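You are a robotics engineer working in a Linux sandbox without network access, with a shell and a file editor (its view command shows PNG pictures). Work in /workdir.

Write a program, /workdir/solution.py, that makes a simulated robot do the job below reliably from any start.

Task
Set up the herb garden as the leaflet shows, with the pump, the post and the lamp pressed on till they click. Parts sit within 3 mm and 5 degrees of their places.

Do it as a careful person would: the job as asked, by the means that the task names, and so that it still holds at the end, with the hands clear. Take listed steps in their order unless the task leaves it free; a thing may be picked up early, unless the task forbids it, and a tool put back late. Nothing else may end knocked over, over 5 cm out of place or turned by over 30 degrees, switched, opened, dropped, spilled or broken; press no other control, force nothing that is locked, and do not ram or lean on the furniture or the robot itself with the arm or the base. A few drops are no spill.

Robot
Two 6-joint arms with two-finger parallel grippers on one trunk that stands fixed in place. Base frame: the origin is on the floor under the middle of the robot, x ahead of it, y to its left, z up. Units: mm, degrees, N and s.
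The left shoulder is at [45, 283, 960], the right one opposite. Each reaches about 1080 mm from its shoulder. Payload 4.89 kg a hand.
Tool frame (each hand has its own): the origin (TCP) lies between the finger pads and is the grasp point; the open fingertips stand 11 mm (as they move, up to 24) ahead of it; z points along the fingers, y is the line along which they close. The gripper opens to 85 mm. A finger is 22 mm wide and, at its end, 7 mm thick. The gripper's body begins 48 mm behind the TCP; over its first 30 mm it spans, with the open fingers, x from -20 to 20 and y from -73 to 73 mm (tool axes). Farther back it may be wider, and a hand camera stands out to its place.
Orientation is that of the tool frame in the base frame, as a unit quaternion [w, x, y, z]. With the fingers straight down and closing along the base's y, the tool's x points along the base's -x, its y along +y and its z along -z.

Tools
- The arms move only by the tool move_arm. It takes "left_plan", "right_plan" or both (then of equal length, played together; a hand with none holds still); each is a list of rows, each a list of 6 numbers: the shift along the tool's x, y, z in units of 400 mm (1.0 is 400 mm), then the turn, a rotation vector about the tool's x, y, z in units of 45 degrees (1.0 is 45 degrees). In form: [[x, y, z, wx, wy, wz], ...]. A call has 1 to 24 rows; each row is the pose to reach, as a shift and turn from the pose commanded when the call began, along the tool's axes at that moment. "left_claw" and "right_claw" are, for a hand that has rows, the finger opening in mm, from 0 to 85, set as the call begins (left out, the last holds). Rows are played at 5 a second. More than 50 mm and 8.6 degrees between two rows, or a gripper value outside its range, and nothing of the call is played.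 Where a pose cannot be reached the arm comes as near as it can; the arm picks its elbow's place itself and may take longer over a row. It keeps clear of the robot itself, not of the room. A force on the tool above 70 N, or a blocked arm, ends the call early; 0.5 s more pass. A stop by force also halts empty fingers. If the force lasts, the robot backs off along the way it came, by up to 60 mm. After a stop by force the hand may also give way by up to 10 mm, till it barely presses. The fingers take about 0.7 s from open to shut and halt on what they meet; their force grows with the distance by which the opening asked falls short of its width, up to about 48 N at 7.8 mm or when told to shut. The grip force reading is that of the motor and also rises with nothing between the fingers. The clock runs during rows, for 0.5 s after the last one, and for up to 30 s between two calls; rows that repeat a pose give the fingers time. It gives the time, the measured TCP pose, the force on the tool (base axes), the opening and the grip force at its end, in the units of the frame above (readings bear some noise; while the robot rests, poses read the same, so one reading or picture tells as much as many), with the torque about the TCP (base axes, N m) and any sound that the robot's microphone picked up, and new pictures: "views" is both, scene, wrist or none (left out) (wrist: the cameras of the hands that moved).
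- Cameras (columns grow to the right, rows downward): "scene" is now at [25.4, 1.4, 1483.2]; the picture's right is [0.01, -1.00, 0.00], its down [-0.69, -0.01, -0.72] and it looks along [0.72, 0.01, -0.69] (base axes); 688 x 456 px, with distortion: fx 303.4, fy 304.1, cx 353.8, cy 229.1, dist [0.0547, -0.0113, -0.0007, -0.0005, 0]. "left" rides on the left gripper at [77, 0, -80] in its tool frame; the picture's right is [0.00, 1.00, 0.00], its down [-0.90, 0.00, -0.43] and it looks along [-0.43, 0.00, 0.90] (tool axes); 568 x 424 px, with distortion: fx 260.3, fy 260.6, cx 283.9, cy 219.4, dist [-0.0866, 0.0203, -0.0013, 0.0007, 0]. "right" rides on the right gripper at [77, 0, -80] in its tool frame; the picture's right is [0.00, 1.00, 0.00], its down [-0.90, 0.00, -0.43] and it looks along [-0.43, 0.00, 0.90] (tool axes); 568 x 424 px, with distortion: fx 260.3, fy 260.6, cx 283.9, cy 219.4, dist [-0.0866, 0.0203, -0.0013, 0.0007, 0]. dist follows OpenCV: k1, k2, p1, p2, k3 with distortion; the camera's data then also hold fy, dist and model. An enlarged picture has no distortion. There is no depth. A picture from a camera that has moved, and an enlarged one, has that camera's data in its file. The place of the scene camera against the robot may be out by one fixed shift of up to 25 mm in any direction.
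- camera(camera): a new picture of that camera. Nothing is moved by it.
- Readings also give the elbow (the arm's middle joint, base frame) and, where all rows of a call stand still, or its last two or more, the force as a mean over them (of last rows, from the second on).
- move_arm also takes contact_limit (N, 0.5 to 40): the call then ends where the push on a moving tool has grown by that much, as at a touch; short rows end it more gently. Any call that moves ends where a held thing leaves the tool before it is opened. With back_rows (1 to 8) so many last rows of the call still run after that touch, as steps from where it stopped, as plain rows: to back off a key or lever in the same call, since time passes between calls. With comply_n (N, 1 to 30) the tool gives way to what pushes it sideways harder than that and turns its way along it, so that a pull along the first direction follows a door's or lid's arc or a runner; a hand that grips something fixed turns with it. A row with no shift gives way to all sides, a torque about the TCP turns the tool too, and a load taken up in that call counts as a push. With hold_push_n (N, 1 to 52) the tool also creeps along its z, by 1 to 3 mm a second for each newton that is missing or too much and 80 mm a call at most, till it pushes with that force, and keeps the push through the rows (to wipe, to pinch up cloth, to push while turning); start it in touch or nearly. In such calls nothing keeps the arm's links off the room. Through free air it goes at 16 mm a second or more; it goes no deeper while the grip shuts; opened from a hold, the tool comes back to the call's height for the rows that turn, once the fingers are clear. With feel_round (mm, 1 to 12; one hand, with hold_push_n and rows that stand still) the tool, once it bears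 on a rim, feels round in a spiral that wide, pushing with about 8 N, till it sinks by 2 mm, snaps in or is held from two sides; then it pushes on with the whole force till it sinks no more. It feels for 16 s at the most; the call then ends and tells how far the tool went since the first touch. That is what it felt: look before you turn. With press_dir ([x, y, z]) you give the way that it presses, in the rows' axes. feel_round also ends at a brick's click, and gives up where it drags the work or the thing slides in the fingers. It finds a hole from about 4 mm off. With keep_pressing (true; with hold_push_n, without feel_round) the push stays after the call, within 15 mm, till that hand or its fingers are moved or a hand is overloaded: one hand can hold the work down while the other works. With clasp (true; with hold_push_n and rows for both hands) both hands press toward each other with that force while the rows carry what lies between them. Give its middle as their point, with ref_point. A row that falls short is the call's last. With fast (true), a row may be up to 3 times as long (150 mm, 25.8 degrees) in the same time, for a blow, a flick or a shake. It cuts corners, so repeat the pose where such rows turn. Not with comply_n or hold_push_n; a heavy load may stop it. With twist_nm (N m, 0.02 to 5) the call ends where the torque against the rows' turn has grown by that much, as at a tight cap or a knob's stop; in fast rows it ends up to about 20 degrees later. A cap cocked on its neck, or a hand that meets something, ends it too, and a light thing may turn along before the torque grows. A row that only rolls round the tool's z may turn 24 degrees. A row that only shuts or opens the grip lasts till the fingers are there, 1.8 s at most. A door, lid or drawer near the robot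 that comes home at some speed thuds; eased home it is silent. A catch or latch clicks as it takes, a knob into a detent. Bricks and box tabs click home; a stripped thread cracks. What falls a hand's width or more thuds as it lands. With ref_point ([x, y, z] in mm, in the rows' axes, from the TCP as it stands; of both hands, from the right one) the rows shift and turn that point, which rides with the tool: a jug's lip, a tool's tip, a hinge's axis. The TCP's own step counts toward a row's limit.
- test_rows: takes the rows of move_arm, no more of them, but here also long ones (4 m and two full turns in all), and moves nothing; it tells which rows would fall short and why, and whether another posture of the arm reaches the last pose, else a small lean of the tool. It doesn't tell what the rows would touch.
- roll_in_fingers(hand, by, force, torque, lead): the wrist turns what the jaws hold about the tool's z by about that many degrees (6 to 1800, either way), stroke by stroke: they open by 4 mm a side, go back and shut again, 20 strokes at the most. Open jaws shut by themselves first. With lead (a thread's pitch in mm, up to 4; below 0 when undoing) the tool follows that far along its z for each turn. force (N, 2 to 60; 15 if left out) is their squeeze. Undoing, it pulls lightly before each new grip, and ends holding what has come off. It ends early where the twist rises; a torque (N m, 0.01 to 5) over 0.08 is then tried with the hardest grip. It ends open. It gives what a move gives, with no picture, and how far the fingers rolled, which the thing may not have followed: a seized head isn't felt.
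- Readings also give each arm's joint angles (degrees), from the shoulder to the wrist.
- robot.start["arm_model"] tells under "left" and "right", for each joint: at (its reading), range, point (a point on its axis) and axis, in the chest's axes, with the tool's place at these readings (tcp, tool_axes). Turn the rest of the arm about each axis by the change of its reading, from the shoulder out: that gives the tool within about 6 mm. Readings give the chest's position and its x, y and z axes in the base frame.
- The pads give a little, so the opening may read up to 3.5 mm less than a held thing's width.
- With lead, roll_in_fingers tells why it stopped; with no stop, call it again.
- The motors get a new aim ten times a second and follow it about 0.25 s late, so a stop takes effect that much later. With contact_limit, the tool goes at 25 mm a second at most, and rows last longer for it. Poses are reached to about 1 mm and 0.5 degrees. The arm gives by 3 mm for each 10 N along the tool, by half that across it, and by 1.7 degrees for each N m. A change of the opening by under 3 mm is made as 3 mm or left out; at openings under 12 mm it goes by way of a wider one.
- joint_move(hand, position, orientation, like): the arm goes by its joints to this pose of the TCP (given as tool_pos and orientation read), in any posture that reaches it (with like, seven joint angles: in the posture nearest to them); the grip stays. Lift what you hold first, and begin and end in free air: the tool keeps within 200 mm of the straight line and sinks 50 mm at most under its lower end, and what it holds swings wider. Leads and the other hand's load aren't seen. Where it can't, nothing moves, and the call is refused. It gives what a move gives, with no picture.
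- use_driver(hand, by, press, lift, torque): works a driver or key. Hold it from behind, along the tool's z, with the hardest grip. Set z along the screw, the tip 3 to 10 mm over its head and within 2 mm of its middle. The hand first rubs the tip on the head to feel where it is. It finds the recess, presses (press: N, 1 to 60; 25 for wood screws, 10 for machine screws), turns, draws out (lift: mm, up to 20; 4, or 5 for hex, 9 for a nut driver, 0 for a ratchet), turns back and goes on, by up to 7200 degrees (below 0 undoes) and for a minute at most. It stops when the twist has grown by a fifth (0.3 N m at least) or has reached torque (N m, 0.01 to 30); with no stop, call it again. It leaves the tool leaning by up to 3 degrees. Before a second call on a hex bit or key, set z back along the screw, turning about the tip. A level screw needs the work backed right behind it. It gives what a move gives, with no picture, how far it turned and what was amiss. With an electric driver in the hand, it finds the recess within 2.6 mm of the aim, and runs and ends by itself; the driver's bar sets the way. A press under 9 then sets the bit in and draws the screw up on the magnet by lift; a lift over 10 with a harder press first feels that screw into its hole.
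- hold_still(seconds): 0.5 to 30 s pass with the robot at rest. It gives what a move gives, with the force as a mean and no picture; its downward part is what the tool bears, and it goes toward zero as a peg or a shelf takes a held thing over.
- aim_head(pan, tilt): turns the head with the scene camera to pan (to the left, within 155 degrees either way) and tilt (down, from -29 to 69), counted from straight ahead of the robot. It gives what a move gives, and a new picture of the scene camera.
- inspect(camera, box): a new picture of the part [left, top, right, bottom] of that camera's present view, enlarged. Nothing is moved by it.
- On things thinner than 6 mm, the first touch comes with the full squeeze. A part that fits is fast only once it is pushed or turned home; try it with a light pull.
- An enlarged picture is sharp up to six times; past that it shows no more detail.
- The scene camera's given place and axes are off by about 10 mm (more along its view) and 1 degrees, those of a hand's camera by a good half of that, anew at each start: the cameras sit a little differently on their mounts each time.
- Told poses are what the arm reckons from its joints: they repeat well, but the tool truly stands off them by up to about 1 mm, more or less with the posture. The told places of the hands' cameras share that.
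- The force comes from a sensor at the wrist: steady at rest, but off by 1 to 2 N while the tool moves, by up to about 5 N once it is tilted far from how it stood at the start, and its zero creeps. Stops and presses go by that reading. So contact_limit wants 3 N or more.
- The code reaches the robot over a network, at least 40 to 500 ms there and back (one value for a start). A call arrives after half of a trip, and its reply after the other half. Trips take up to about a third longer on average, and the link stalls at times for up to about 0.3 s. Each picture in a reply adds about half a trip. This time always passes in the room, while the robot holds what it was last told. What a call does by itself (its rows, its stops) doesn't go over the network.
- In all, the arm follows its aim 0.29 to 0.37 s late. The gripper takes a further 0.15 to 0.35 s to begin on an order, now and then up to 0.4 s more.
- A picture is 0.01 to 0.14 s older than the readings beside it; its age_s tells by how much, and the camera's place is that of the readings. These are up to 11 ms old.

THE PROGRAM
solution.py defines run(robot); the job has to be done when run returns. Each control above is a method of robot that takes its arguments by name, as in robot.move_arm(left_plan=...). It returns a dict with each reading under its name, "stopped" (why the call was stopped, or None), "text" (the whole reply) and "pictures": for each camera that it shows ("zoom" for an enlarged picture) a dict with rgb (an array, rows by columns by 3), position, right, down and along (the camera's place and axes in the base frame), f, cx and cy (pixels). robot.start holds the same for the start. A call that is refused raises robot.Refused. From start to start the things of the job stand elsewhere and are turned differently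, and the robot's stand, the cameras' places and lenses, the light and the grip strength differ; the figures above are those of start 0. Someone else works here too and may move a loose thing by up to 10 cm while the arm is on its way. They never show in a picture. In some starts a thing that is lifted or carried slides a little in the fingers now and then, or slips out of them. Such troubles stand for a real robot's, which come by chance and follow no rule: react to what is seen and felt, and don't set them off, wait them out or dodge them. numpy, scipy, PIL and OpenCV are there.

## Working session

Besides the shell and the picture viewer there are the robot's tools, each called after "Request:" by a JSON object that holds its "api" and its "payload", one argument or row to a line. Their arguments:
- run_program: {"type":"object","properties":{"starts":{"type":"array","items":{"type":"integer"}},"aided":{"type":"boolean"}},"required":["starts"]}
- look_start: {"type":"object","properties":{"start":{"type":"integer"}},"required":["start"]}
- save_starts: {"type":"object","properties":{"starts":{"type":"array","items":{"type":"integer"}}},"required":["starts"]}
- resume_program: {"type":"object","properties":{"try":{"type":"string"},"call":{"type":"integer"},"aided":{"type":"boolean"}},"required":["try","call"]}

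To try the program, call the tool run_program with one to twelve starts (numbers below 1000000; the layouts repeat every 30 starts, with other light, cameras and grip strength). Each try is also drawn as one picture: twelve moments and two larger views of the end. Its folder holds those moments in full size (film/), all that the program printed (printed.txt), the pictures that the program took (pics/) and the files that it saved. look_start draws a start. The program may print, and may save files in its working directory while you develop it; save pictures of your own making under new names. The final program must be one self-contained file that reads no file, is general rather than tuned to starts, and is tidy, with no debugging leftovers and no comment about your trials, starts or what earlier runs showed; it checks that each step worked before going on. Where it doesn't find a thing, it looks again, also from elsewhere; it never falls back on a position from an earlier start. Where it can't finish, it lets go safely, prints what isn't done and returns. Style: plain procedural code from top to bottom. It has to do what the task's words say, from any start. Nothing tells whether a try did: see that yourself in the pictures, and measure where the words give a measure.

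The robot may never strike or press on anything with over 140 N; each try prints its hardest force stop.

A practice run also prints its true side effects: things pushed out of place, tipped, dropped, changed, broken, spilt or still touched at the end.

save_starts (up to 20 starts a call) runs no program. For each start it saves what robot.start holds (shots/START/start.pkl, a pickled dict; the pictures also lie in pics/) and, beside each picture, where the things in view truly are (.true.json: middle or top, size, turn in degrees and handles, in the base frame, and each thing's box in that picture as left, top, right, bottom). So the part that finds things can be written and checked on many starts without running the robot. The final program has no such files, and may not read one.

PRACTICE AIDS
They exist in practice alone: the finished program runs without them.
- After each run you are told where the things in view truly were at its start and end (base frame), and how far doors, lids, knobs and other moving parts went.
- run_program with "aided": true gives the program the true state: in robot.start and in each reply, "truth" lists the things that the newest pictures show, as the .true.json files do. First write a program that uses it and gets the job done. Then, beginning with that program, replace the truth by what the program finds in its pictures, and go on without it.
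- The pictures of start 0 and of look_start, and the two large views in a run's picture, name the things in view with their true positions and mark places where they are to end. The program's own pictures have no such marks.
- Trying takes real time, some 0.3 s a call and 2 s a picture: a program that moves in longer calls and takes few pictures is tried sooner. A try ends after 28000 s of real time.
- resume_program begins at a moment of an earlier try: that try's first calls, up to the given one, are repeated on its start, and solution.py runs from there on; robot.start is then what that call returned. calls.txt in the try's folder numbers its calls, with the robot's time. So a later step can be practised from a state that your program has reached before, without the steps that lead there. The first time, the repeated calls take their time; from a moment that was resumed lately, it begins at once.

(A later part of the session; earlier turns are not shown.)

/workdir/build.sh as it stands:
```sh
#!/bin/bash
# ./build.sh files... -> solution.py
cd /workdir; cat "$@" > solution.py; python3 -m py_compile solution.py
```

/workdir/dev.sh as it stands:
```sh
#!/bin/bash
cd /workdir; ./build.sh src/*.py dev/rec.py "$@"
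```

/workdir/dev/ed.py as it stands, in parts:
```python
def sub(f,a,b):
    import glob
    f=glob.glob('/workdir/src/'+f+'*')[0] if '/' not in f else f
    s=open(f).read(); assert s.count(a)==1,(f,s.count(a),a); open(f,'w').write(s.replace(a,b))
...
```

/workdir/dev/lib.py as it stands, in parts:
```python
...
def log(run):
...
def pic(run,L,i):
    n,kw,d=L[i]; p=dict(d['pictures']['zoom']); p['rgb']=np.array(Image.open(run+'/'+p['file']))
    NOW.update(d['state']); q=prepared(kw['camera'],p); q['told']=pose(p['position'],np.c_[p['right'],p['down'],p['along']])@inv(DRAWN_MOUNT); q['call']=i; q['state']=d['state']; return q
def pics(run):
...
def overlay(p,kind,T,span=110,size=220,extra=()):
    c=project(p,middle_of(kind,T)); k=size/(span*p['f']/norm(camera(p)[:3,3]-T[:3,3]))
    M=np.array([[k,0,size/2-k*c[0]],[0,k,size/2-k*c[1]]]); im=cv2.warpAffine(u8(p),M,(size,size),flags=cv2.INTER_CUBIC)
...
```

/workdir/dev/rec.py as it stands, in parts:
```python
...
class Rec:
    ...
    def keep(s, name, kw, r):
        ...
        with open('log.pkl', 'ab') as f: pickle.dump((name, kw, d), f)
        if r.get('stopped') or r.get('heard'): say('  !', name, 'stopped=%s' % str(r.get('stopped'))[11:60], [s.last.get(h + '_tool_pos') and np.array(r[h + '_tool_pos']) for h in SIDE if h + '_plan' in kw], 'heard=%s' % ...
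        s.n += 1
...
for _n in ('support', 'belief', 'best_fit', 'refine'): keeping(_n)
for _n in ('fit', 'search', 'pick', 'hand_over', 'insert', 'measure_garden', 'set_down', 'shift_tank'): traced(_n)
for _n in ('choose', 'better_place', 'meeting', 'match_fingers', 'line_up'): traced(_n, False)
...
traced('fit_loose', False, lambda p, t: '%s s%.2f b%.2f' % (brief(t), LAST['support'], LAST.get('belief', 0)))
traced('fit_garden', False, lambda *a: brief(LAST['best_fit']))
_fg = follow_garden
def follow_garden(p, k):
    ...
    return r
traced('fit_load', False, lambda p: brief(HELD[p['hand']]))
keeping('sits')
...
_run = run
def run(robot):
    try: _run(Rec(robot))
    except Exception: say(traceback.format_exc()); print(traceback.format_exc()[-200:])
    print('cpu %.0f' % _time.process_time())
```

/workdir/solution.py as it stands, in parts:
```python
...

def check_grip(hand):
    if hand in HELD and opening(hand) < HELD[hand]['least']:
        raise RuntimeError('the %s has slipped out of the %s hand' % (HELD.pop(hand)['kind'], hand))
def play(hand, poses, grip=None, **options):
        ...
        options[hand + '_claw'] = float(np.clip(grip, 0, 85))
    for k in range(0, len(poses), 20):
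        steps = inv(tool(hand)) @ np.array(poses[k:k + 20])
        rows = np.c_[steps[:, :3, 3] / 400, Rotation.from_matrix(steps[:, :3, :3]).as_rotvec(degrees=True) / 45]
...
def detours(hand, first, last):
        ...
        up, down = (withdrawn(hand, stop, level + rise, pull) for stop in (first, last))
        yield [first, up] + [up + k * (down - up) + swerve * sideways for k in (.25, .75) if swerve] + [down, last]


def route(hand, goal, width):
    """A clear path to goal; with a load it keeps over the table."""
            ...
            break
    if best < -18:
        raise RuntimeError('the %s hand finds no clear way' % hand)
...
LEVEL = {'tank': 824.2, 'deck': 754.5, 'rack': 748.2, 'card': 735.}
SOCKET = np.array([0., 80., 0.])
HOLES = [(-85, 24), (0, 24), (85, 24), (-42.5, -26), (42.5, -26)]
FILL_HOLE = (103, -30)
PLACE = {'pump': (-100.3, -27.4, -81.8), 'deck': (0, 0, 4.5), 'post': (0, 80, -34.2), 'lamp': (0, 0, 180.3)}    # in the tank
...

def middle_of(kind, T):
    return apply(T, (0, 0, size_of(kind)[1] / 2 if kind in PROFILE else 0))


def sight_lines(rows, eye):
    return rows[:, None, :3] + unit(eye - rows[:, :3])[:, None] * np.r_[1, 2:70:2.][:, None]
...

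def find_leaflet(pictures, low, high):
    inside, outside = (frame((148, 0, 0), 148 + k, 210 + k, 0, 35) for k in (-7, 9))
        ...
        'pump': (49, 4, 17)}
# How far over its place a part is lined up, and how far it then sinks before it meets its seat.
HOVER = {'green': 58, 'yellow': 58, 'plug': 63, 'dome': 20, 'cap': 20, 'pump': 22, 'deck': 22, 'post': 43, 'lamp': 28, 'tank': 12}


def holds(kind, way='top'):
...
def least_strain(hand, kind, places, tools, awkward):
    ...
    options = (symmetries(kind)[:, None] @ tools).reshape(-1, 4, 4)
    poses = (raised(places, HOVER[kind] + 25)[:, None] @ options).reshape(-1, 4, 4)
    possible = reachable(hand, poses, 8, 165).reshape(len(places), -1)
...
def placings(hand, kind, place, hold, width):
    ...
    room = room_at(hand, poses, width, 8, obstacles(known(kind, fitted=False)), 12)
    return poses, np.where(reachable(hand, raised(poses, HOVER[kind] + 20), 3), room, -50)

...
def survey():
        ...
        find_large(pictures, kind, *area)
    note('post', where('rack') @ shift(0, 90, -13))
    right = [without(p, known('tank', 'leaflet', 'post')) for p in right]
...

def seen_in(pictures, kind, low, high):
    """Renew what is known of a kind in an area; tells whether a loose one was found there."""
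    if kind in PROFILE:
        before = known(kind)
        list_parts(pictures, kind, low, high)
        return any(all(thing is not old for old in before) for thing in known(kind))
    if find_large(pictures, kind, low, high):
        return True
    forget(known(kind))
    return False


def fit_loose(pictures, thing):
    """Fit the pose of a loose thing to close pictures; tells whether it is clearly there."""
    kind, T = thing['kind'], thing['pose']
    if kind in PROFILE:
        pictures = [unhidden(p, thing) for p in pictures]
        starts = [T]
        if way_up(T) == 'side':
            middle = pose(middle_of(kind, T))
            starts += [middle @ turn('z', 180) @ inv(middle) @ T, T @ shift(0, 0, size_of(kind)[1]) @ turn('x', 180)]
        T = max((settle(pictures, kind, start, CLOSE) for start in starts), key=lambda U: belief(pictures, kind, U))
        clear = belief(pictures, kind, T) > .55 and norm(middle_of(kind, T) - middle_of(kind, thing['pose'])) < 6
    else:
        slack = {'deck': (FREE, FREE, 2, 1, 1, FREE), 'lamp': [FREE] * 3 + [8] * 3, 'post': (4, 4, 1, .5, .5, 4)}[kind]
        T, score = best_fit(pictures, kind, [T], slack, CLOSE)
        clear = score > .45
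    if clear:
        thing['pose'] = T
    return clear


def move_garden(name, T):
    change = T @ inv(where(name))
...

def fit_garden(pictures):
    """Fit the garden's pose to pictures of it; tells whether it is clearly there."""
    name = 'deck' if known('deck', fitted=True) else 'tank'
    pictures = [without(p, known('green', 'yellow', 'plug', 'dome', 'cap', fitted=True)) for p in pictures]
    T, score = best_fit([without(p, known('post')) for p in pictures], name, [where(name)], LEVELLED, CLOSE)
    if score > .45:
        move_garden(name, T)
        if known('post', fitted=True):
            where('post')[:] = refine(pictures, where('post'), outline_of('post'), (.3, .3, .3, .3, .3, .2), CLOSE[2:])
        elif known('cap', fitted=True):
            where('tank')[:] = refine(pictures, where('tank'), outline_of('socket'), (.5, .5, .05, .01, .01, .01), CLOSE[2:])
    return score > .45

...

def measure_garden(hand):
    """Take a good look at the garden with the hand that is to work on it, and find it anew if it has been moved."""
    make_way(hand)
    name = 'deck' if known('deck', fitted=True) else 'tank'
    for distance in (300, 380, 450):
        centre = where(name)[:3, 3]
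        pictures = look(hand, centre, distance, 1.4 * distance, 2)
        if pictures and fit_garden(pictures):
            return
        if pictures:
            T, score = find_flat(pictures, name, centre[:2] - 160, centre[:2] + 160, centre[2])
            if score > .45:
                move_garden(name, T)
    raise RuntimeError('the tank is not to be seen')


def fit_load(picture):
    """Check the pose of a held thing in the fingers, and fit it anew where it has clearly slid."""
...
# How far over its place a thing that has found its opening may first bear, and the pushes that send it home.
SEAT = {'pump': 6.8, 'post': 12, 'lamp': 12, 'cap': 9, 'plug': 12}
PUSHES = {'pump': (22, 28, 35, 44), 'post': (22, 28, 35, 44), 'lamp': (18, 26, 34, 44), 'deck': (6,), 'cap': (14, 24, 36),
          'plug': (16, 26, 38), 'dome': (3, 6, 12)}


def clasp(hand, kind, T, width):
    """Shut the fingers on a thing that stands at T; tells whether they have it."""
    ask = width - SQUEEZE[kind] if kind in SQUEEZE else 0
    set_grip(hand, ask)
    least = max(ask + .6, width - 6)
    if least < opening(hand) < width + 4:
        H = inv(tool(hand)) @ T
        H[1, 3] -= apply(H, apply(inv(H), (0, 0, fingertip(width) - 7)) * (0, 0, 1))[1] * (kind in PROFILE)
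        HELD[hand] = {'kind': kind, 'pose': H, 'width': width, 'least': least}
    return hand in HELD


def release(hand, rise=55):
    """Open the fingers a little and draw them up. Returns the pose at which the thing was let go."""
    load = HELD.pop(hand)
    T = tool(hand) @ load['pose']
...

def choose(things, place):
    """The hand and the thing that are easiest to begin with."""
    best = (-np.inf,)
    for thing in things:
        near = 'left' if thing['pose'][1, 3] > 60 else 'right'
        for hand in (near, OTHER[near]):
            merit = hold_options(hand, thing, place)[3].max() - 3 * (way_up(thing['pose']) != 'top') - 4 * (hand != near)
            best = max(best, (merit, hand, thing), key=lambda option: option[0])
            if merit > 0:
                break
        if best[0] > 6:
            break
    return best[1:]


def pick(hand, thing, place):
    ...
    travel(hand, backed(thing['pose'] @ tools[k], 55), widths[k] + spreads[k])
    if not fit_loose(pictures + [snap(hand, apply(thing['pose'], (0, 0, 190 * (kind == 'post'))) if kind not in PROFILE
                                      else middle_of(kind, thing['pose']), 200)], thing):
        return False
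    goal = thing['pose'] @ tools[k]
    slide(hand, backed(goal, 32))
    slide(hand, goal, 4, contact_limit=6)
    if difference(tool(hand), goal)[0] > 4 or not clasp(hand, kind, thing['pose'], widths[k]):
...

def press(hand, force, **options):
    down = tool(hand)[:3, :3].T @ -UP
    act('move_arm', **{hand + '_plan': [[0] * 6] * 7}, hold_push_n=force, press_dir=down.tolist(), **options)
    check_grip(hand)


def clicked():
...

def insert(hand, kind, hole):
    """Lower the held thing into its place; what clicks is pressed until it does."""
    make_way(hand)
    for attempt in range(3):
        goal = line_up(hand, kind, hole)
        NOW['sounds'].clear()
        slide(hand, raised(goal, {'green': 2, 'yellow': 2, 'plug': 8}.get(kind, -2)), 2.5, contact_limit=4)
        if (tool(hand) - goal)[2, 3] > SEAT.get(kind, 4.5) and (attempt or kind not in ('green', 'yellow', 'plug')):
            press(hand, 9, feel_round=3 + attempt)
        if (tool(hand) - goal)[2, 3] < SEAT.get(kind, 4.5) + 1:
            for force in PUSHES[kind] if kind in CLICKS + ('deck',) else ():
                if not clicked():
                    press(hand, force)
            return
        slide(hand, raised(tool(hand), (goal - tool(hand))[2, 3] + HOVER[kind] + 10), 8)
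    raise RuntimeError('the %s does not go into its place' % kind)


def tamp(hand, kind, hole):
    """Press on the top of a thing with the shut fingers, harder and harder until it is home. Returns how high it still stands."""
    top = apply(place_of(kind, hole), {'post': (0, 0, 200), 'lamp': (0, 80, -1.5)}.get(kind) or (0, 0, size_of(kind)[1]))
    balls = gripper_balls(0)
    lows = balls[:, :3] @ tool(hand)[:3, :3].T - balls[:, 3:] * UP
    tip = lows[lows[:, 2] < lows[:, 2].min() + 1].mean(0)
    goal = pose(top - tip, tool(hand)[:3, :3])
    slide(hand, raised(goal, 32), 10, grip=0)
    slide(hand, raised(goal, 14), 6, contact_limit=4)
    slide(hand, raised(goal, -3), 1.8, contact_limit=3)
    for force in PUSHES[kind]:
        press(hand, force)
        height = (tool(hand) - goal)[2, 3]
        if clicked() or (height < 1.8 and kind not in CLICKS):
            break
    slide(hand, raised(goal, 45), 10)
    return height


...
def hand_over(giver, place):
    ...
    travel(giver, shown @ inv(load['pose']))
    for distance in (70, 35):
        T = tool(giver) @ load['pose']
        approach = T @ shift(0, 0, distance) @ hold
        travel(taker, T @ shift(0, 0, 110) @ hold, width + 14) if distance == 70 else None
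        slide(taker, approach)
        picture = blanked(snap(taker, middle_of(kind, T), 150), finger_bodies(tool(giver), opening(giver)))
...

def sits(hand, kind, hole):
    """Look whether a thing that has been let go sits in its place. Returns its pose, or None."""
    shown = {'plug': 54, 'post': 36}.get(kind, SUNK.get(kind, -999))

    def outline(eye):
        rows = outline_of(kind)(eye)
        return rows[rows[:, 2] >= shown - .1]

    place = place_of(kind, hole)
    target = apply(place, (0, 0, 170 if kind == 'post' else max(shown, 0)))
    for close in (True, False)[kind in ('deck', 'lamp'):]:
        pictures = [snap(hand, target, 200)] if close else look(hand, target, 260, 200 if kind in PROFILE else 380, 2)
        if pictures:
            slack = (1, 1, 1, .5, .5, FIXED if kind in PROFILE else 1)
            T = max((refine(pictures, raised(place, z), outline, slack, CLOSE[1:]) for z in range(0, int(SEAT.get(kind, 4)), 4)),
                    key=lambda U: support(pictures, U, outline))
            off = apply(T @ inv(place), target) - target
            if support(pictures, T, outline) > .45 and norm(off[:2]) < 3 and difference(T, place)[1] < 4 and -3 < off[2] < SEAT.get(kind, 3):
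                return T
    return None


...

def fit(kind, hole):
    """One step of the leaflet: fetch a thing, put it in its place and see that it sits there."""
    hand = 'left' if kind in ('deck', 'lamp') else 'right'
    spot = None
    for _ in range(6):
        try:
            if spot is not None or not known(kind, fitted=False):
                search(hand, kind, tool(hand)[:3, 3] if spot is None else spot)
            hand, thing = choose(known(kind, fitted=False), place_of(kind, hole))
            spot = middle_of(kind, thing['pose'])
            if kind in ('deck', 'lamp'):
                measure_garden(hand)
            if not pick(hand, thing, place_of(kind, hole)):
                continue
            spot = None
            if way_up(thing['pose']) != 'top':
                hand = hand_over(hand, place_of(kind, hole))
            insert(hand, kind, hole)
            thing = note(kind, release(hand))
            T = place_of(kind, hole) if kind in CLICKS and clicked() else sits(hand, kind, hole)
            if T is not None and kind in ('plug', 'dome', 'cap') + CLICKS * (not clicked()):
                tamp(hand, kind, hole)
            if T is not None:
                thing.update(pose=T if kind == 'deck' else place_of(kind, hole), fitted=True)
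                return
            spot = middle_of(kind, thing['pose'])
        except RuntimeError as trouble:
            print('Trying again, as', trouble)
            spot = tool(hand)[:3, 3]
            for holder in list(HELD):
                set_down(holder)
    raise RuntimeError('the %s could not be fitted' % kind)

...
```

```bash
cd /workdir && export OMP_NUM_THREADS=1 && python3 - <<'E'
exec(open('/workdir/dev/ed.py').read())
# ---- base
redo('a','check_grip','''
def check_grip(hand, stopped=None):
    if hand in HELD and (opening(hand) < HELD[hand]['least'] or 'left the tool' in str(stopped)):
        raise RuntimeError('the %s has slipped out of the %s hand' % (HELD.pop(hand)['kind'], hand))
''')
sub('a',"""    for k in range(0, len(poses), 20):
        steps = inv(tool(hand)) @ np.array(poses[k:k + 20])""","""    for k in range(0, len(poses), 24):
        steps = inv(tool(hand)) @ np.array(poses[k:k + 24])""")
sub('a',"""        check_grip(hand)
        if stopped:""","""        check_grip(hand, stopped)
        if stopped:""")
sub('a',"""for k in (.25, .75) if swerve] + [down, last]
""","""for k in (.25, .75) if swerve] + [down, last]
    for steps in np.random.default_rng(0).uniform((-120, -120, 20), (120, 120, 220), (150, 2, 3)):
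        yield [first] + [stop + np.r_[step, 0, 0, 0, 0] for stop, step in zip((first, last), steps)] + [last]
""")
sub('a',"if best < -18:","if best < -23:")
# ---- camera
redo('b','prepared','''
def pixels_of(rgb):
    """The parts of a picture that depend on its pixels."""
    return {'rgb': rgb, 'soft': cv2.GaussianBlur(np.sqrt(rgb + 4), (0, 0), .8), 'maps': {}}


def prepared(hand, shot):
    return dict(pixels_of(shot['rgb'].astype('f4')), hand=hand, tool=tool(hand), f=shot['f'], centre=np.array([shot['cx'], shot['cy']]))


def coarser(picture, target, pixels):
    """The picture reduced so that a millimetre at the target spans no more than some pixels."""
    k = min(pixels * norm(camera(picture)[:3, 3] - target) / picture['f'], 1)
    rgb = cv2.resize(picture['rgb'], None, fx=k, fy=k, interpolation=cv2.INTER_AREA)
    return dict(picture, **pixels_of(rgb), f=picture['f'] * k, centre=(picture['centre'] + .5) * k - .5)
''')
# ---- holds
sub('f',"""'lamp': 28, 'tank': 12}
""","""'lamp': 28, 'tank': 12}
ARRIVAL = dict({kind: height + 20 for kind, height in HOVER.items()}, pump=90)
""")
sub('f',"# How far over its place a part is lined up, and how far it then sinks before it meets its seat.","# How far over its place a thing is lined up, and how far over it the hand arrives and takes a first look.")
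sub('f',"raised(places, HOVER[kind] + 25)","raised(places, ARRIVAL[kind] + 5)")
sub('f',"raised(poses, HOVER[kind] + 20), 3)","raised(poses, ARRIVAL[kind]), 3)")
# ---- seeing
redo('g','fit_garden','''
def fit_garden(pictures):
    """Fit the garden's pose to pictures of it; tells whether it is clearly there."""
    name = 'deck' if known('deck', fitted=True) else 'tank'
    pictures = [without(p, known('green', 'yellow', 'plug', 'dome', 'cap', fitted=True)) for p in pictures]
    T, score = best_fit([without(p, known('post')) for p in pictures], name, [where(name)], LEVELLED, CLOSE)
    if score > .45:
        move_garden(name, T)
        if known('post', fitted=True):
            where('post')[:] = refine(pictures, where('post'), outline_of('post'), (.5, .5, .5, .3, .3, .2), CLOSE[2:])
    return score > .45
''')
redo('g','follow_garden','''
def fit_seat(picture, kind):
    """Correct the tank's place by the part of it that is to take a held thing; tells whether that is there."""
    feature = {'pump': 'seat', 'deck': 'tank', 'post': 'socket'}[kind]
    T, score = best_fit([picture], feature, [where('tank')], (.7, .7, .03, .01, .01, .01), CLOSE[1:])
    if score > .4 and kind != 'deck':
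        where('tank')[:] = T
    return score > .25
''')
redo('g','measure_garden','''
def measure_garden(hand):
    """Take a good look at the garden with the hand that is to work on it, and find it anew if it has been moved."""
    make_way(hand)
    name = 'deck' if known('deck', fitted=True) else 'tank'
    posts = len(known('post', fitted=True))
    for distance in (300, 380, 450):
        centre = where(name)[:3, 3]
        pictures = look(hand, apply(where(name), posts * np.array([0, 50, 80])), distance, 1.4 * distance, 2 + posts)
        if pictures and fit_garden(pictures):
            return
        if pictures:
            T, score = find_flat(pictures, name, centre[:2] - 160, centre[:2] + 160, centre[2])
            if score > .45:
                move_garden(name, T)
    raise RuntimeError('the tank is not to be seen')
''')
redo('g','fit_load','''
def fit_load(picture, trust=.1):
    """Check the pose of a held thing in the fingers, and change it where another fits better by more than trust."""
    load = HELD[picture['hand']]
    kind = load['kind']
    pads = picture['tool'] @ shift(0, 0, fingertip(load['width']) - 7)
    held = inv(pads) @ picture['tool'] @ load['pose']
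    outline = moved(outline_of(kind), held)
    picture = coarser(picture, (pads @ held)[:3, 3], 1.5 if kind in PROFILE else 2.5)

    def fitted(start, slack, reaches):
        T = refine([picture], pads @ start, outline, slack, reaches)
        score = support([picture], T, outline)
        if kind in PROFILE:
            score = (2 * score + contrast([picture], kind, T @ held)) / 3
        return score - .007 * sum(difference(pads, T)), T

    score, T = fitted(np.eye(4), (.5, .3, .3, .2, .4, .2) if kind in PROFILE else (1, .5, .4, .5, 1, 1), (4, 3, 2, 1.5))
    pitches, play_in_pitch = ([0], .3) if kind == 'dome' else (range(-10, 11, 5), 3)     # a clear dome's tilt does not show
    slid = [fitted(shift(x, 0, z) @ turn('y', pitch), (2, .2, 2, .2, play_in_pitch, .2), CLOSE[2:])
            for x, z, pitch in grid((-3, 0, 3), (0, 5), pitches)]
    score, T = max([(score + trust, T)] + slid, key=lambda fit: fit[0])
    if score > .35:
        load['pose'] = inv(picture['tool']) @ T @ held
    return score
''')
redo('g','search','''
def seen_near(hand, kind, spot):
    """Look for loose things of a kind around a spot; tells whether one is there."""
    make_way(hand)
    pictures = look(hand, np.r_[spot[:2], 770], 330, 520, 3)
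    pictures = [without(p, known('leaflet') + known('post', *PROFILE, fitted=True)) for p in pictures]
    return bool(pictures) and seen_in(pictures, kind, spot[:2] - 160, spot[:2] + 160)


def search(hand, kind, spot):
    """Look for loose things of a kind: around a spot, then around the garden, then all over the table."""
    if seen_near(hand, kind, spot) or seen_near(hand, kind, where('tank')[:3, 3]):
        return
    for side in (hand, OTHER[hand]):
        make_way(side)
        if seen_in([without(p, known('tank', 'leaflet')) for p in overview(side)], kind, *AREA[side]):
            return
    if not known(kind, fitted=False):
        raise RuntimeError('no loose %s is to be seen' % kind)
''')
redo('g','seen_in','''
def seen_in(pictures, kind, low, high):
    """Renew what is known of a kind in an area; tells whether a loose one was found there."""
    follow_rack(pictures, low, high)
    if kind in PROFILE:
        before = known(kind)
        list_parts([without(p, known('post')) for p in pictures], kind, low, high)
        return any(all(thing is not old for old in before) for thing in known(kind))
    forget(known(kind))
    if kind == 'post':
        T, score = find_post(pictures, low, high)
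    elif kind == 'lamp':
        T, score = find_lamp(pictures, low, high)
    else:
        T, score = max((find_flat(pictures, kind, low, high, level) for level in (LEVEL['deck'] - 2, LEVEL['tank'] + 8)),
                       key=lambda fit: fit[1])
    if score > .4:
        note(kind, T)
    return score > .4


def follow_rack(pictures, low, high):
    """If the rack has been moved within an area, take that over for it and for all that stood on it."""
    rack = where('rack')
    if (rack[:2, 3] < low).any() or (rack[:2, 3] > high).any():
        return
    T, score = find_flat(pictures, 'rack', rack[:2, 3] - 110, rack[:2, 3] + 110)
    if score > .4 and sum(difference(T, rack)) > 4 and best_fit(pictures, 'rack', [rack], (1, 1, 1, .1, .1, .3))[1] < score - .15:
        change = T @ inv(rack)
        for thing in known('rack', 'post', *PROFILE, fitted=False):
            if (np.abs(apply(inv(rack), thing['pose'][:3, 3])[:2]) < TOPS['rack'][:2]).all():
                thing['pose'] = change @ thing['pose']
''')
sub('g',"note('post', where('rack') @ shift(0, 90, -13))","note('post', where('rack') @ HOLDER)")
sub('d',"SOCKET = np.array([0., 80., 0.])\n","SOCKET = np.array([0., 80., 0.])\nHOLDER = shift(0, 90, -13)      # the post in the rack\n")
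sub('e',"def find_leaflet(",'''def find_post(pictures, low, high):
    """The post: in its holder, or lying with its orange top at the likeliest spot."""
    starts = [where('rack') @ HOLDER]
    for level in (TABLE + 8, LEVEL['rack'] + 8):
        top = scan(votes(pictures, 'post'), region(ring(0, 5, 6), ring(0, 22, 12)), [pose(level * UP)], low, high, 2.5)[0][0]
        lying = [top @ turn('z', yaw) @ turn('y', 90) @ turn('z', roll) @ shift(0, 0, -190) for yaw in range(0, 360, 5) for roll in (0, 90)]
        starts += sorted(lying, key=lambda T: -support([coarser(p, T[:3, 3], .4) for p in pictures], T, outline_of('post')))[:4]
    return best_fit(pictures, 'post', starts, (6, 6, 6, 3, 3, 3), (9, 7, 5, 4, 3, 2, 1.5))


def find_leaflet(''')
# ---- handling
sub('h',"""SEAT = {'pump': 6.8, 'post': 12, 'lamp': 12, 'cap': 9, 'plug': 12}
PUSHES = {'pump': (22, 28, 35, 44), 'post': (22, 28, 35, 44), 'lamp': (18, 26, 34, 44), 'deck': (6,), 'cap': (14, 24, 36),
          'plug': (16, 26, 38), 'dome': (3, 6, 12)}
""","""SEAT = {'pump': 6.8, 'post': 30, 'lamp': 12, 'cap': 9, 'plug': 12}
PUSHES = {'pump': (24, 32, 40, 48), 'post': (24, 32, 40, 48), 'lamp': (24, 32, 40, 48), 'deck': (6,), 'cap': (20, 32, 46),
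          'plug': (22, 34, 46)}
""")
redo('h','clasp','''
def clasp(hand, kind, T, width):
    """Shut the fingers on a thing that stands at T; tells whether they have it."""
    ask = width - SQUEEZE[kind] if kind in SQUEEZE else 0
    set_grip(hand, ask)
    least = max(ask + .6, width - 6)
    if not least < opening(hand) < width + 4:
        return False
    held = inv(tool(hand)) @ T
    if kind in PROFILE:     # the jaws draw its axis to their middle
        along = (shift(0, 0, fingertip(width) - 7) - held)[:3, 3] @ held[:3, 2]
        held[1, 3] = -along * held[1, 2]
    HELD[hand] = {'kind': kind, 'pose': held, 'width': width, 'least': least, 'from': T}
    return True
''')
redo('h','choose','''
def choose(things, place):
    """The hand and the thing that are easiest to begin with; what lies on the garden comes first."""
    best = (-np.inf,)
    for thing in [t for t in things if t['pose'][2, 3] > LEVEL['tank']] or things:
        near = 'left' if thing['pose'][1, 3] > 60 else 'right'
        for hand in (near, OTHER[near]):
            merit = hold_options(hand, thing, place)[3].max() - 3 * (way_up(thing['pose']) != 'top') - 4 * (hand != near)
            best = max(best, (merit, hand, thing), key=lambda option: option[0])
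            if merit > 0:
                break
        if best[0] > 6:
            break
    return best[1:]
''')
sub('h',"""    if not fit_loose(pictures + [snap(hand, apply(thing['pose'], (0, 0, 190 * (kind == 'post'))) if kind not in PROFILE
                                      else middle_of(kind, thing['pose']), 200)], thing):""","""    if not fit_loose(pictures + [snap(hand, middle_of(kind, thing['pose']), 200)], thing):""")
sub('h',"""    slide(hand, backed(goal, 32))
    slide(hand, goal, 4, contact_limit=6)""","""    slide(hand, backed(goal, 32))
    slide(hand, goal, 4, contact_limit=6)""")
redo('d','middle_of','''
def middle_of(kind, T):
    """The point by which a thing is looked at."""
    return apply(T, (0, 0, size_of(kind)[1] / 2 if kind in PROFILE else 170 * (kind == 'post')))
''')
redo('h','press','''
def press(hand, force, **options):
    down = tool(hand)[:3, :3].T @ -UP
    reply = act('move_arm', **{hand + '_plan': [[0] * 6] * 7}, hold_push_n=force, press_dir=down.tolist(), **options)
    check_grip(hand, reply['stopped'])
''')
redo('h','line_up','''
def best_twist(hand, kind, hole):
    """How to turn a held thing about its own axis for its place, so that the hand has room and a view."""
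    load = HELD[hand]
    poses, room = placings(hand, kind, place_of(kind, hole), inv(load['pose']), load['width'])
    spins, now = wrist_spin(hand, poses), wrist_spin(hand, tool(hand)[None])
    view = view_of(place_of(kind, hole)[:3, 3], raised(poses, HOVER[kind]), obstacles()) * (kind == 'pump')
    k = np.argmax(np.minimum(room, 6) + .15 * view - .004 * np.abs(spins - now) - .03 * np.maximum(np.abs(spins) - 130, 0))
    if room[k] < -20:
        raise RuntimeError('the %s hand cannot bring the %s to its place' % (hand, kind))
    return symmetries(kind)[k]


def line_up(hand, kind, hole, trust):
    """Bring the held thing just over its place by what the hand's camera shows. Returns the tool's pose for the place."""
    load = HELD[hand]

    def goal():
        return place_of(kind, hole) @ twist @ inv(load['pose'])

    def view(span):
        picture = snap(hand, apply(place_of(kind, hole), (0, 0, HOVER[kind])), span)
        fit_load(picture, trust)
        return without_load(picture)

    for _ in range(3):
        twist = best_twist(hand, kind, hole)
        planned = goal()
        travel(hand, raised(planned, ARRIVAL[kind]))
        picture = view(260 if kind in SUNK else 400)
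        if not (kind == 'lamp' or (fit_seat(picture, kind) if kind == 'deck' else fit_garden([picture]))):
            measure_garden(hand)
        elif sum(difference(planned, goal())) < 8:
            break
    travel(hand, raised(goal(), HOVER[kind]))
    if kind in ('pump', 'post'):
        fit_seat(view(180), kind)
    slide(hand, raised(goal(), HOVER[kind] - 4))
    return goal()


def lower(hand, kind, goal):
    """Lower a held thing until it bears. Returns how high it then stands; what clicks has to meet something."""
    end = {'green': 2, 'yellow': 2, 'plug': 8}.get(kind, -8 if kind in CLICKS else -2)
    touched = slide(hand, raised(goal, end), 2.6, contact_limit=8 if kind == 'post' else 4)
    return (tool(hand) - goal)[2, 3] if touched or kind not in CLICKS else np.inf
''')
redo('h','insert','''
def insert(hand, kind, hole):
    """Lower the held thing into its place; what clicks is pressed until it does."""
    make_way(hand)
    seat = SEAT.get(kind, 4.5)
    for attempt in range(3):
        goal = line_up(hand, kind, hole, .03 if attempt or kind == 'post' else .12)
        NOW['sounds'].clear()
        height = lower(hand, kind, goal)
        if seat < height < np.inf and kind in ('pump', 'deck', 'cap', 'lamp'):
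            press(hand, 9, feel_round=3 + attempt)
            height = (tool(hand) - goal)[2, 3] - 1
        elif attempt:
            for hop in ring(0, 1.2 + attempt, 6)[:, :3]:
                if seat < height < np.inf:
                    slide(hand, raised(pose(hop) @ goal, HOVER[kind] - 4), 4)
                    height = lower(hand, kind, pose(hop) @ goal)
        if height <= seat:
            for force in PUSHES[kind] if kind in CLICKS + ('deck',) else ():
                if not clicked():
                    press(hand, force)
            return
        slide(hand, raised(tool(hand), (goal - tool(hand))[2, 3] + HOVER[kind] + 10), 8)
        if height == np.inf:
            break
    raise RuntimeError('the %s does not go into its place' % kind)
''')
redo('h','tamp','''
def tamp(hand, kind, hole):
    """Press on the top of a thing with the shut fingers, harder and harder; tells whether it went home."""
    top = {'post': (0, 0, 200), 'lamp': (0, 80, -1.5)}.get(kind) or (0, 0, size_of(kind)[1])
    balls = gripper_balls(0)
    lows = balls[:, :3] @ tool(hand)[:3, :3].T - balls[:, 3:] * UP
    tip = lows[lows[:, 2] < lows[:, 2].min() + 1].mean(0)
    goal = pose(apply(place_of(kind, hole), top) - tip, tool(hand)[:3, :3])
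    slide(hand, raised(goal, 24), 6, grip=0)
    slide(hand, raised(goal, -3), 2, contact_limit=3)
    for force in PUSHES[kind]:
        press(hand, force)
        height = (tool(hand) - goal)[2, 3]
        if clicked() or height < (-5 if kind in CLICKS else 0):
            break
    slide(hand, raised(goal, 45), 10)
    return clicked() if kind in CLICKS else -5 < height < 2
''')
sub('h',"""        travel(taker, T @ shift(0, 0, 110) @ hold, width + 14) if distance == 70 else None
        slide(taker, approach)""","""        slide(taker, T @ shift(0, 0, distance) @ hold)""")
sub('h',"""    for distance in (70, 35):
        T = tool(giver) @ load['pose']
        approach = T @ shift(0, 0, distance) @ hold
""","""    travel(taker, tool(giver) @ load['pose'] @ shift(0, 0, 110) @ hold, width + 14)
    for distance in (70, 35):
        T = tool(giver) @ load['pose']
""")
# ---- job
redo('i','sits','''
def sits(hand, kind, hole):
    """Look whether a thing that has been let go sits in its place. Returns its pose, or None."""
    shown = {'plug': 54, 'post': 36}.get(kind, SUNK.get(kind, -999))

    def outline(eye):
        rows = outline_of(kind)(eye)
        return rows[rows[:, 2] >= shown - .1]

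    place = place_of(kind, hole)
    target = apply(place, (0, 0, 170 if kind == 'post' else max(shown, 0)))
    slack = (1, 1, 1, .5, .5, FIXED if kind in PROFILE else 1)
    for close in (True, False) if kind in SUNK else (False,):
        pictures = [snap(hand, target, 200)] if close else look(hand, target, 260, 200 if kind in PROFILE else 380, 2)
        if pictures:
            T = refine(pictures, place, outline, slack, CLOSE[1:])
            off = apply(T @ inv(place), target) - target
            if support(pictures, T, outline) > .45 and max(norm(off[:2]), abs(off[2])) < 3 and difference(T, place)[1] < 4:
                return T
    return None
''')
redo('i','set_down','''
def free_spot(hand):
    """The nearest tool pose that puts what a hand holds on the bare table."""
    here = tool(hand)
    balls = np.vstack([gripper_balls(85), load_balls(hand)])
    drop = (apply(here, balls[:, :3])[:, 2] - balls[:, 3]).min() - TABLE
    poses = np.array([shift(x - here[0, 3], y - here[1, 3], -drop) @ here for x, y in grid(range(680, 1000, 20), range(-500, 500, 20))])
    room = np.minimum(clearance(hand, poses, balls, surroundings(hand)[1:]), 30) - .02 * norm(poses[:, :3, 3] - here[:3, 3], axis=1)
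    return poses[np.argmax(room - 100 * ~(reachable(hand, poses, 5) & reachable(hand, raised(poses, 100), 5)))]


def set_down(hand):
    """Put a held thing down: a large one back where it came from, a small one on the table."""
    load = HELD[hand]
    goal = load['from'] @ inv(load['pose']) if load['kind'] not in PROFILE and load['from'][2, 3] < 800 else free_spot(hand)
    try:
        travel(hand, raised(goal, 60))
        slide(hand, raised(goal, -4), 3, contact_limit=6)
    except RuntimeError:
        if hand not in HELD:
            return
        slide(hand, raised(tool(hand), TABLE - tool(hand)[2, 3]), 4, contact_limit=5)
    note(load['kind'], release(hand))


def is_home(hand, thing, hole):
    """Press a thing home where it needs that, and check that it sits in its place."""
    kind = thing['kind']
    if kind in CLICKS and clicked() or kind in ('plug', 'cap') + CLICKS and tamp(hand, kind, hole):
        return True
    T = sits(hand, kind, hole)
    if T is not None:
        thing['pose'] = T
    return T is not None
''')
redo('i','fit','''
def fit(kind, hole):
    """One step of the leaflet: fetch a thing, put it in its place and see that it sits there."""
    hand = 'left' if kind in ('deck', 'lamp') else 'right'
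    spot = None if known(kind, fitted=False) else np.mean(AREA[hand], 0)
    for _ in range(6):
        try:
            if spot is not None:
                search(hand, kind, spot)
            hand, thing = choose(known(kind, fitted=False), place_of(kind, hole))
            spot = middle_of(kind, thing['pose'])
            if kind in ('deck', 'lamp'):
                measure_garden(hand)
            if not pick(hand, thing, place_of(kind, hole)):
                continue
            if way_up(thing['pose']) != 'top':
                hand = hand_over(hand, place_of(kind, hole))
            insert(hand, kind, hole)
            thing = note(kind, release(hand))
            if is_home(hand, thing, hole):
                thing.update(pose=thing['pose'] if kind == 'deck' else place_of(kind, hole), fitted=True)
                return
            spot = middle_of(kind, thing['pose'])
        except (RuntimeError, NOW['robot'].Refused) as trouble:
            print('Trying again, as', trouble)
            spot = None if HELD else tool(hand)[:3, 3]
            for holder in list(HELD):
                set_down(holder)
            if spot is None and not known(kind, fitted=False):
                spot = tool(hand)[:3, 3]
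    raise RuntimeError('the %s could not be fitted' % kind)
''')
redo('i','run','''
def run(robot):
    NOW.update(robot.start, robot=robot, sounds=[])
    MOUNT.update(left=DRAWN_MOUNT, right=DRAWN_MOUNT)
    done = 0
    try:
        survey()
        shift_tank()
        for kind, hole in STEPS:
            fit(kind, hole)
            done += 1
        print('The herb garden is set up.')
    except (RuntimeError, robot.Refused) as trouble:
        print('Stopped, as %s. Not fitted: %s.' % (trouble, ', '.join(kind for kind, _ in STEPS[done:])))
    for hand in SIDE:
        try:
            if hand in HELD:
                set_down(hand)
            park(hand)
        except (RuntimeError, robot.Refused) as trouble:
            print('The %s hand stays where it is, as %s.' % (hand, trouble))
''')
R='/workdir/dev/rec.py'
s=open(R).read()
a=s.index("_fg = follow_garden"); b=s.index("traced('fit_load'")
s=s[:a]+"traced('fit_seat', False, lambda *a: brief(LAST['best_fit']))\ntraced('lower', False, state)\ntraced('seen_near')\n"+s[b:]
s=s.replace("traced('fit_load', False, lambda p: brief(HELD[p['hand']]))","traced('fit_load', False, lambda p, *a: brief(HELD[p['hand']]))")
s=s.replace("        if r.get('stopped') or r.get('heard'): say(","        if (r.get('stopped') and 'as much as was asked' not in r['stopped']) or r.get('heard'): say(")
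open(R,'w').write(s)
E
python3 dev/r1.py | head -1; cat > dev/r3.py <<'E'
exec(open('/workdir/dev/lib.py').read())
L=log('/workdir/runs/023_start9'); restore(L,40); hand='right'
shown,hold,width=meeting(hand,place_of('pump',None)); goal=shown@inv(HELD[hand]['pose']); t=time.time()
path=route(hand,goal,33); balls=np.vstack([gripper_balls(opening(hand)),load_balls(hand)]); print(time.time()-t,clearance(hand,path,balls,surroundings(hand)).round())
E
python3 dev/r3.py; ./dev.sh && python3 -m pyflakes solution.py 2>&1 | head; grep -n "force on the tool passed" runs/0{18,19,20,21,22,23}*/trace.txt | cut -c1-150
```

```text
[ 939.4  -277.6   789.7   150.4   -98.47    1.44] [ 780.   -200.    930.   -104.09  104.09   37.89] [112.84  97.25]
1.5073213577270508 [11. 18. 25. 27. 34. 47. 33. 33. 30. 27. 24. 21. 20. 20. 22. 22. 32. 43. 54. 38. 38.]
python3.13: No module named pyflakes
runs/018_start0/trace.txt:31: 54  102      ! move_arm stopped=stopped in row 19 (right hand): the force on the tool passed its limit at 106 N (the rea
runs/018_start0/trace.txt:32: 55  107      ! move_arm stopped=stopped in row 3 (right hand): the force on the tool passed its limit at 110 N (the read
runs/018_start0/trace.txt:33: 56  108      ! move_arm stopped=stopped in row 3 (right hand): the force on the tool passed its limit at 100 N (the read
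runs/018_start0/trace.txt:38: 74  145     ! move_arm stopped=stopped in row 8 (right hand): the force on the tool passed its limit at 80 N (the readin
runs/018_start0/trace.txt:39: 76  148     ! move_arm stopped=stopped in row 2 (right hand): the force on the tool passed its limit at 78 N (the readin
```

```bash
cd /workdir && export OMP_NUM_THREADS=1 && python3 - <<'E'
exec(open('/workdir/dev/ed.py').read())
sub('h',"""    for _ in range(3):
        twist = best_twist(hand, kind, hole)""","""    for last in (False, False, True):
        twist = best_twist(hand, kind, hole)""")
sub('h',"""        if not (kind == 'lamp' or (fit_seat(picture, kind) if kind == 'deck' else fit_garden([picture]))):
            measure_garden(hand)
        elif sum(difference(planned, goal())) < 8:
            break
    travel(hand, raised(goal(), HOVER[kind]))
    if kind in ('pump', 'post'):
""","""        seen = kind == 'lamp' or (fit_seat(picture, kind) if kind == 'deck' else fit_garden([picture]))     # the lamp hides it all
        if not (seen or last):
            measure_garden(hand)
        elif sum(difference(planned, goal())) < 8:
            break
    if kind in ('pump', 'post'):
        slide(hand, raised(goal(), HOVER[kind]))
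""")
sub('h',"""    slide(hand, backed(goal, 32))
    slide(hand, goal, 4, contact_limit=6)""","""    play(hand, [backed(goal, distance) for distance in (*range(44, -1, -4), 0)], contact_limit=6)""")
redo('h','release','''
def release(hand):
    """Open the fingers a little and draw them up. Returns the pose at which the thing was let go."""
    load, here = HELD.pop(hand), tool(hand)
    play(hand, [here] * 4 + [backed(here, distance) for distance in (6, 16, 28, 42, 55, 55)], load['width'] + 10)
    return here @ load['pose']
''')
E
./dev.sh; cp solution.py dev/sol_026.py
```

```text
(no output)
```

Request:
{"api": "run_program", "payload": {
  "starts": [34,36,40]
}}

```text
start 34: the program ran to its end; ended at 1327 s after 675 calls; force stops 0; side effects: none; picture: runs/026_start34/film.png
truly, at the start (base frame, mm): garden tank middle [791.0, -6.0, 777.0], turned -178.0 degrees; planting deck middle [723.0, 266.0, 756.0], turned -76.0 degrees; green pod basket middle [660.0, -177.0, 759.0], turned -36.0 degrees; peat plug middle [730.0, -222.0, 767.0], turned -90.0 degrees; pod dome middle [792.0, -222.0, 765.0], turned -90.0 degrees; green pod basket middle [608.0, -318.0, 759.0], turned -120.0 degrees; peat plug middle [730.0, -276.0, 767.0], turned -90.0 degrees; pod dome middle [792.0, -276.0, 765.0], turned -90.0 degrees; green pod basket middle [675.0, -384.0, 764.0], turned -90.0 degrees; peat plug middle [730.0, -330.0, 767.0], turned -90.0 degrees; pod dome middle [670.0, -297.0, 765.0], turned 171.0 degrees; yellow pod basket middle [617.0, -377.0, 759.0], turned 176.0 degrees; peat plug middle [608.0, -261.0, 762.0], turned 10.0 degrees; pod dome middle [746.0, -411.0, 765.0], turned 179.0 degrees; yellow pod basket middle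 [675.0, -438.0, 764.0], turned -90.0 degrees; peat plug middle [687.0, -488.0, 762.0], turned 146.0 degrees
truly, at the end (base frame, mm): garden tank middle [766.0, -11.0, 777.0], turned -179.0 degrees; planting deck middle [766.0, 3.0, 831.0], turned -179.0 degrees; green pod basket middle [852.0, -20.0, 810.0], turned -130.0 degrees; peat plug middle [808.0, 28.0, 817.0], turned -100.0 degrees; pod dome middle [766.0, -22.0, 846.0], turned -75.0 degrees; green pod basket middle [681.0, -22.0, 810.0], turned -88.0 degrees; peat plug middle [682.0, -22.0, 817.0], turned -74.0 degrees; pod dome middle [681.0, -22.0, 846.0], turned -74.0 degrees; green pod basket middle [766.0, -21.0, 810.0], turned -87.0 degrees; peat plug middle [767.0, -21.0, 817.0], turned -59.0 degrees; pod dome middle [807.0, 28.0, 846.0], turned -160.0 degrees; yellow pod basket middle [807.0, 28.0, 810.0], turned -180.0 degrees; peat plug middle [852.0, -20.0, 817.0], turned 28.0 degrees; pod dome middle [851.0, -21.0, 846.0], turned 110.0 degrees; yellow pod basket middle [723.0, 28.0, 810.0], turned -42.0 degrees; peat plug middle [723.0, 29.0, 817.0], turned -161.0 degrees
Trying again, as the dome does not go into its place
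Trying again, as the dome does not go into its place
Trying again, as the dome does not go into its place
Trying again, as no loose dome is to be seen
, line 1687, in g
    if s.n > LIMIT[0] or sum(TROUBLE) > LIMIT[1]: raise SystemError('dev stop')
                                                  ^^^^^^^^^^^^^^^^^^^^^^^^^^^^^
SystemError: dev stop

cpu 71

start 36: the program ran to its end; ended at 225 s after 94 calls; force stops 0; side effects: none; picture: runs/026_start36/film.png
truly, at the start (base frame, mm): garden tank middle [769.0, 29.0, 777.0], turned -82.0 degrees; planting deck middle [692.0, 396.0, 756.0], turned -92.0 degrees; green pod basket middle [611.0, -204.0, 743.0], turned 67.0 degrees; peat plug middle [730.0, -172.0, 767.0], turned -90.0 degrees; pod dome middle [830.0, -155.0, 765.0], turned -90.0 degrees; green pod basket middle [675.0, -280.0, 764.0], turned -90.0 degrees; peat plug middle [604.0, -235.0, 762.0], turned -69.0 degrees; pod dome middle [609.0, -295.0, 747.0], turned 115.0 degrees; green pod basket middle [675.0, -334.0, 764.0], turned -90.0 degrees; peat plug middle [932.0, -221.0, 762.0], turned 44.0 degrees; pod dome middle [741.0, -246.0, 765.0], turned 77.0 degrees; yellow pod basket middle [675.0, -226.0, 764.0], turned -90.0 degrees; peat plug middle [607.0, -363.0, 762.0], turned -120.0 degrees; pod dome middle [792.0, -334.0, 765.0], turned -90.0 degrees; yellow pod basket middle [706.0, -438.0, 759.0], turned -145.0 degrees; peat plug middle [626.0, -423.0, 762.0], turned -90.0 degrees
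truly, at the end (base frame, mm): garden tank middle [768.0, 29.0, 777.0], turned -82.0 degrees; planting deck middle [692.0, 396.0, 756.0], turned -92.0 degrees; green pod basket middle [611.0, -204.0, 743.0], turned 67.0 degrees; peat plug middle [730.0, -172.0, 767.0], turned -90.0 degrees; pod dome middle [830.0, -155.0, 765.0], turned -90.0 degrees; green pod basket middle [675.0, -280.0, 764.0], turned -90.0 degrees; peat plug middle [604.0, -235.0, 762.0], turned -69.0 degrees; pod dome middle [609.0, -295.0, 747.0], turned 115.0 degrees; green pod basket middle [675.0, -334.0, 764.0], turned -90.0 degrees; peat plug middle [932.0, -221.0, 762.0], turned 44.0 degrees; pod dome middle [741.0, -246.0, 765.0], turned 77.0 degrees; yellow pod basket middle [675.0, -226.0, 764.0], turned -90.0 degrees; peat plug middle [607.0, -363.0, 762.0], turned -120.0 degrees; pod dome middle [792.0, -334.0, 765.0], turned -90.0 degrees; yellow pod basket middle [706.0, -438.0, 759.0], turned -145.0 degrees; peat plug middle [626.0, -423.0, 762.0], turned -90.0 degrees
Trying again, as the pump has slipped out of the right hand
, line 1687, in g
    if s.n > LIMIT[0] or sum(TROUBLE) > LIMIT[1]: raise SystemError('dev stop')
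                                                  ^^^^^^^^^^^^^^^^^^^^^^^^^^^^^
SystemError: dev stop

cpu 29

start 40: the program ran to its end; ended at 1111 s after 457 calls; force stops 0; side effects: none; picture: runs/026_start40/film.png
truly, at the start (base frame, mm): garden tank middle [903.0, 104.0, 777.0], turned 18.0 degrees; planting deck middle [753.0, 435.0, 756.0], turned -93.0 degrees; green pod basket middle [725.0, -122.0, 764.0], turned -90.0 degrees; peat plug middle [780.0, -122.0, 767.0], turned -90.0 degrees; pod dome middle [842.0, -122.0, 765.0], turned -90.0 degrees; green pod basket middle [958.0, -161.0, 759.0], turned 99.0 degrees; peat plug middle [683.0, -156.0, 762.0], turned 84.0 degrees; pod dome middle [730.0, -214.0, 765.0], turned -74.0 degrees; green pod basket middle [725.0, -284.0, 764.0], turned -90.0 degrees; peat plug middle [780.0, -176.0, 767.0], turned -161.0 degrees; pod dome middle [842.0, -230.0, 765.0], turned -90.0 degrees; yellow pod basket middle [669.0, -264.0, 759.0], turned -173.0 degrees; peat plug middle [780.0, -284.0, 767.0], turned -90.0 degrees; pod dome middle [900.0, -173.0, 765.0], turned -90.0 degrees; yellow pod basket middle [725.0, -338.0, 764.0], turned -90.0 degrees; peat plug middle [675.0, -378.0, 762.0], turned 127.0 degrees
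truly, at the end (base frame, mm): garden tank middle [808.0, 66.0, 777.0], turned 2.0 degrees; planting deck middle [809.0, 51.0, 831.0], turned 2.0 degrees; green pod basket middle [809.0, 76.0, 810.0], turned -48.0 degrees; peat plug middle [892.0, 78.0, 817.0], turned 137.0 degrees; pod dome middle [768.0, 23.0, 846.0], turned -73.0 degrees; green pod basket middle [893.0, 78.0, 810.0], turned 131.0 degrees; peat plug middle [768.0, 23.0, 817.0], turned 106.0 degrees; pod dome middle [852.0, 28.0, 846.0], turned -163.0 degrees; green pod basket middle [723.0, 72.0, 810.0], turned -59.0 degrees; peat plug middle [852.0, 28.0, 817.0], turned -21.0 degrees; pod dome middle [809.0, 76.0, 846.0], turned -44.0 degrees; yellow pod basket middle [768.0, 23.0, 810.0], turned -156.0 degrees; peat plug middle [723.0, 71.0, 817.0], turned -58.0 degrees; pod dome middle [723.0, 72.0, 846.0], turned -73.0 degrees; yellow pod basket middle [852.0, 28.0, 810.0], turned -178.0 degrees; peat plug middle [808.0, 76.0, 817.0], turned 151.0 degrees
Trying again, as the tank is not to be seen
Trying again, as the tank is not to be seen
Trying again, as the post does not go into its place
Trying again, as there is no room to take the post
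Trying again, as there is no room to take the post
Trying again, as there is no room to take the post
Trying again, as there is no room to take the post
Stopped, as the post could not be fitted. Not fitted: post, lamp.
cpu 74
```

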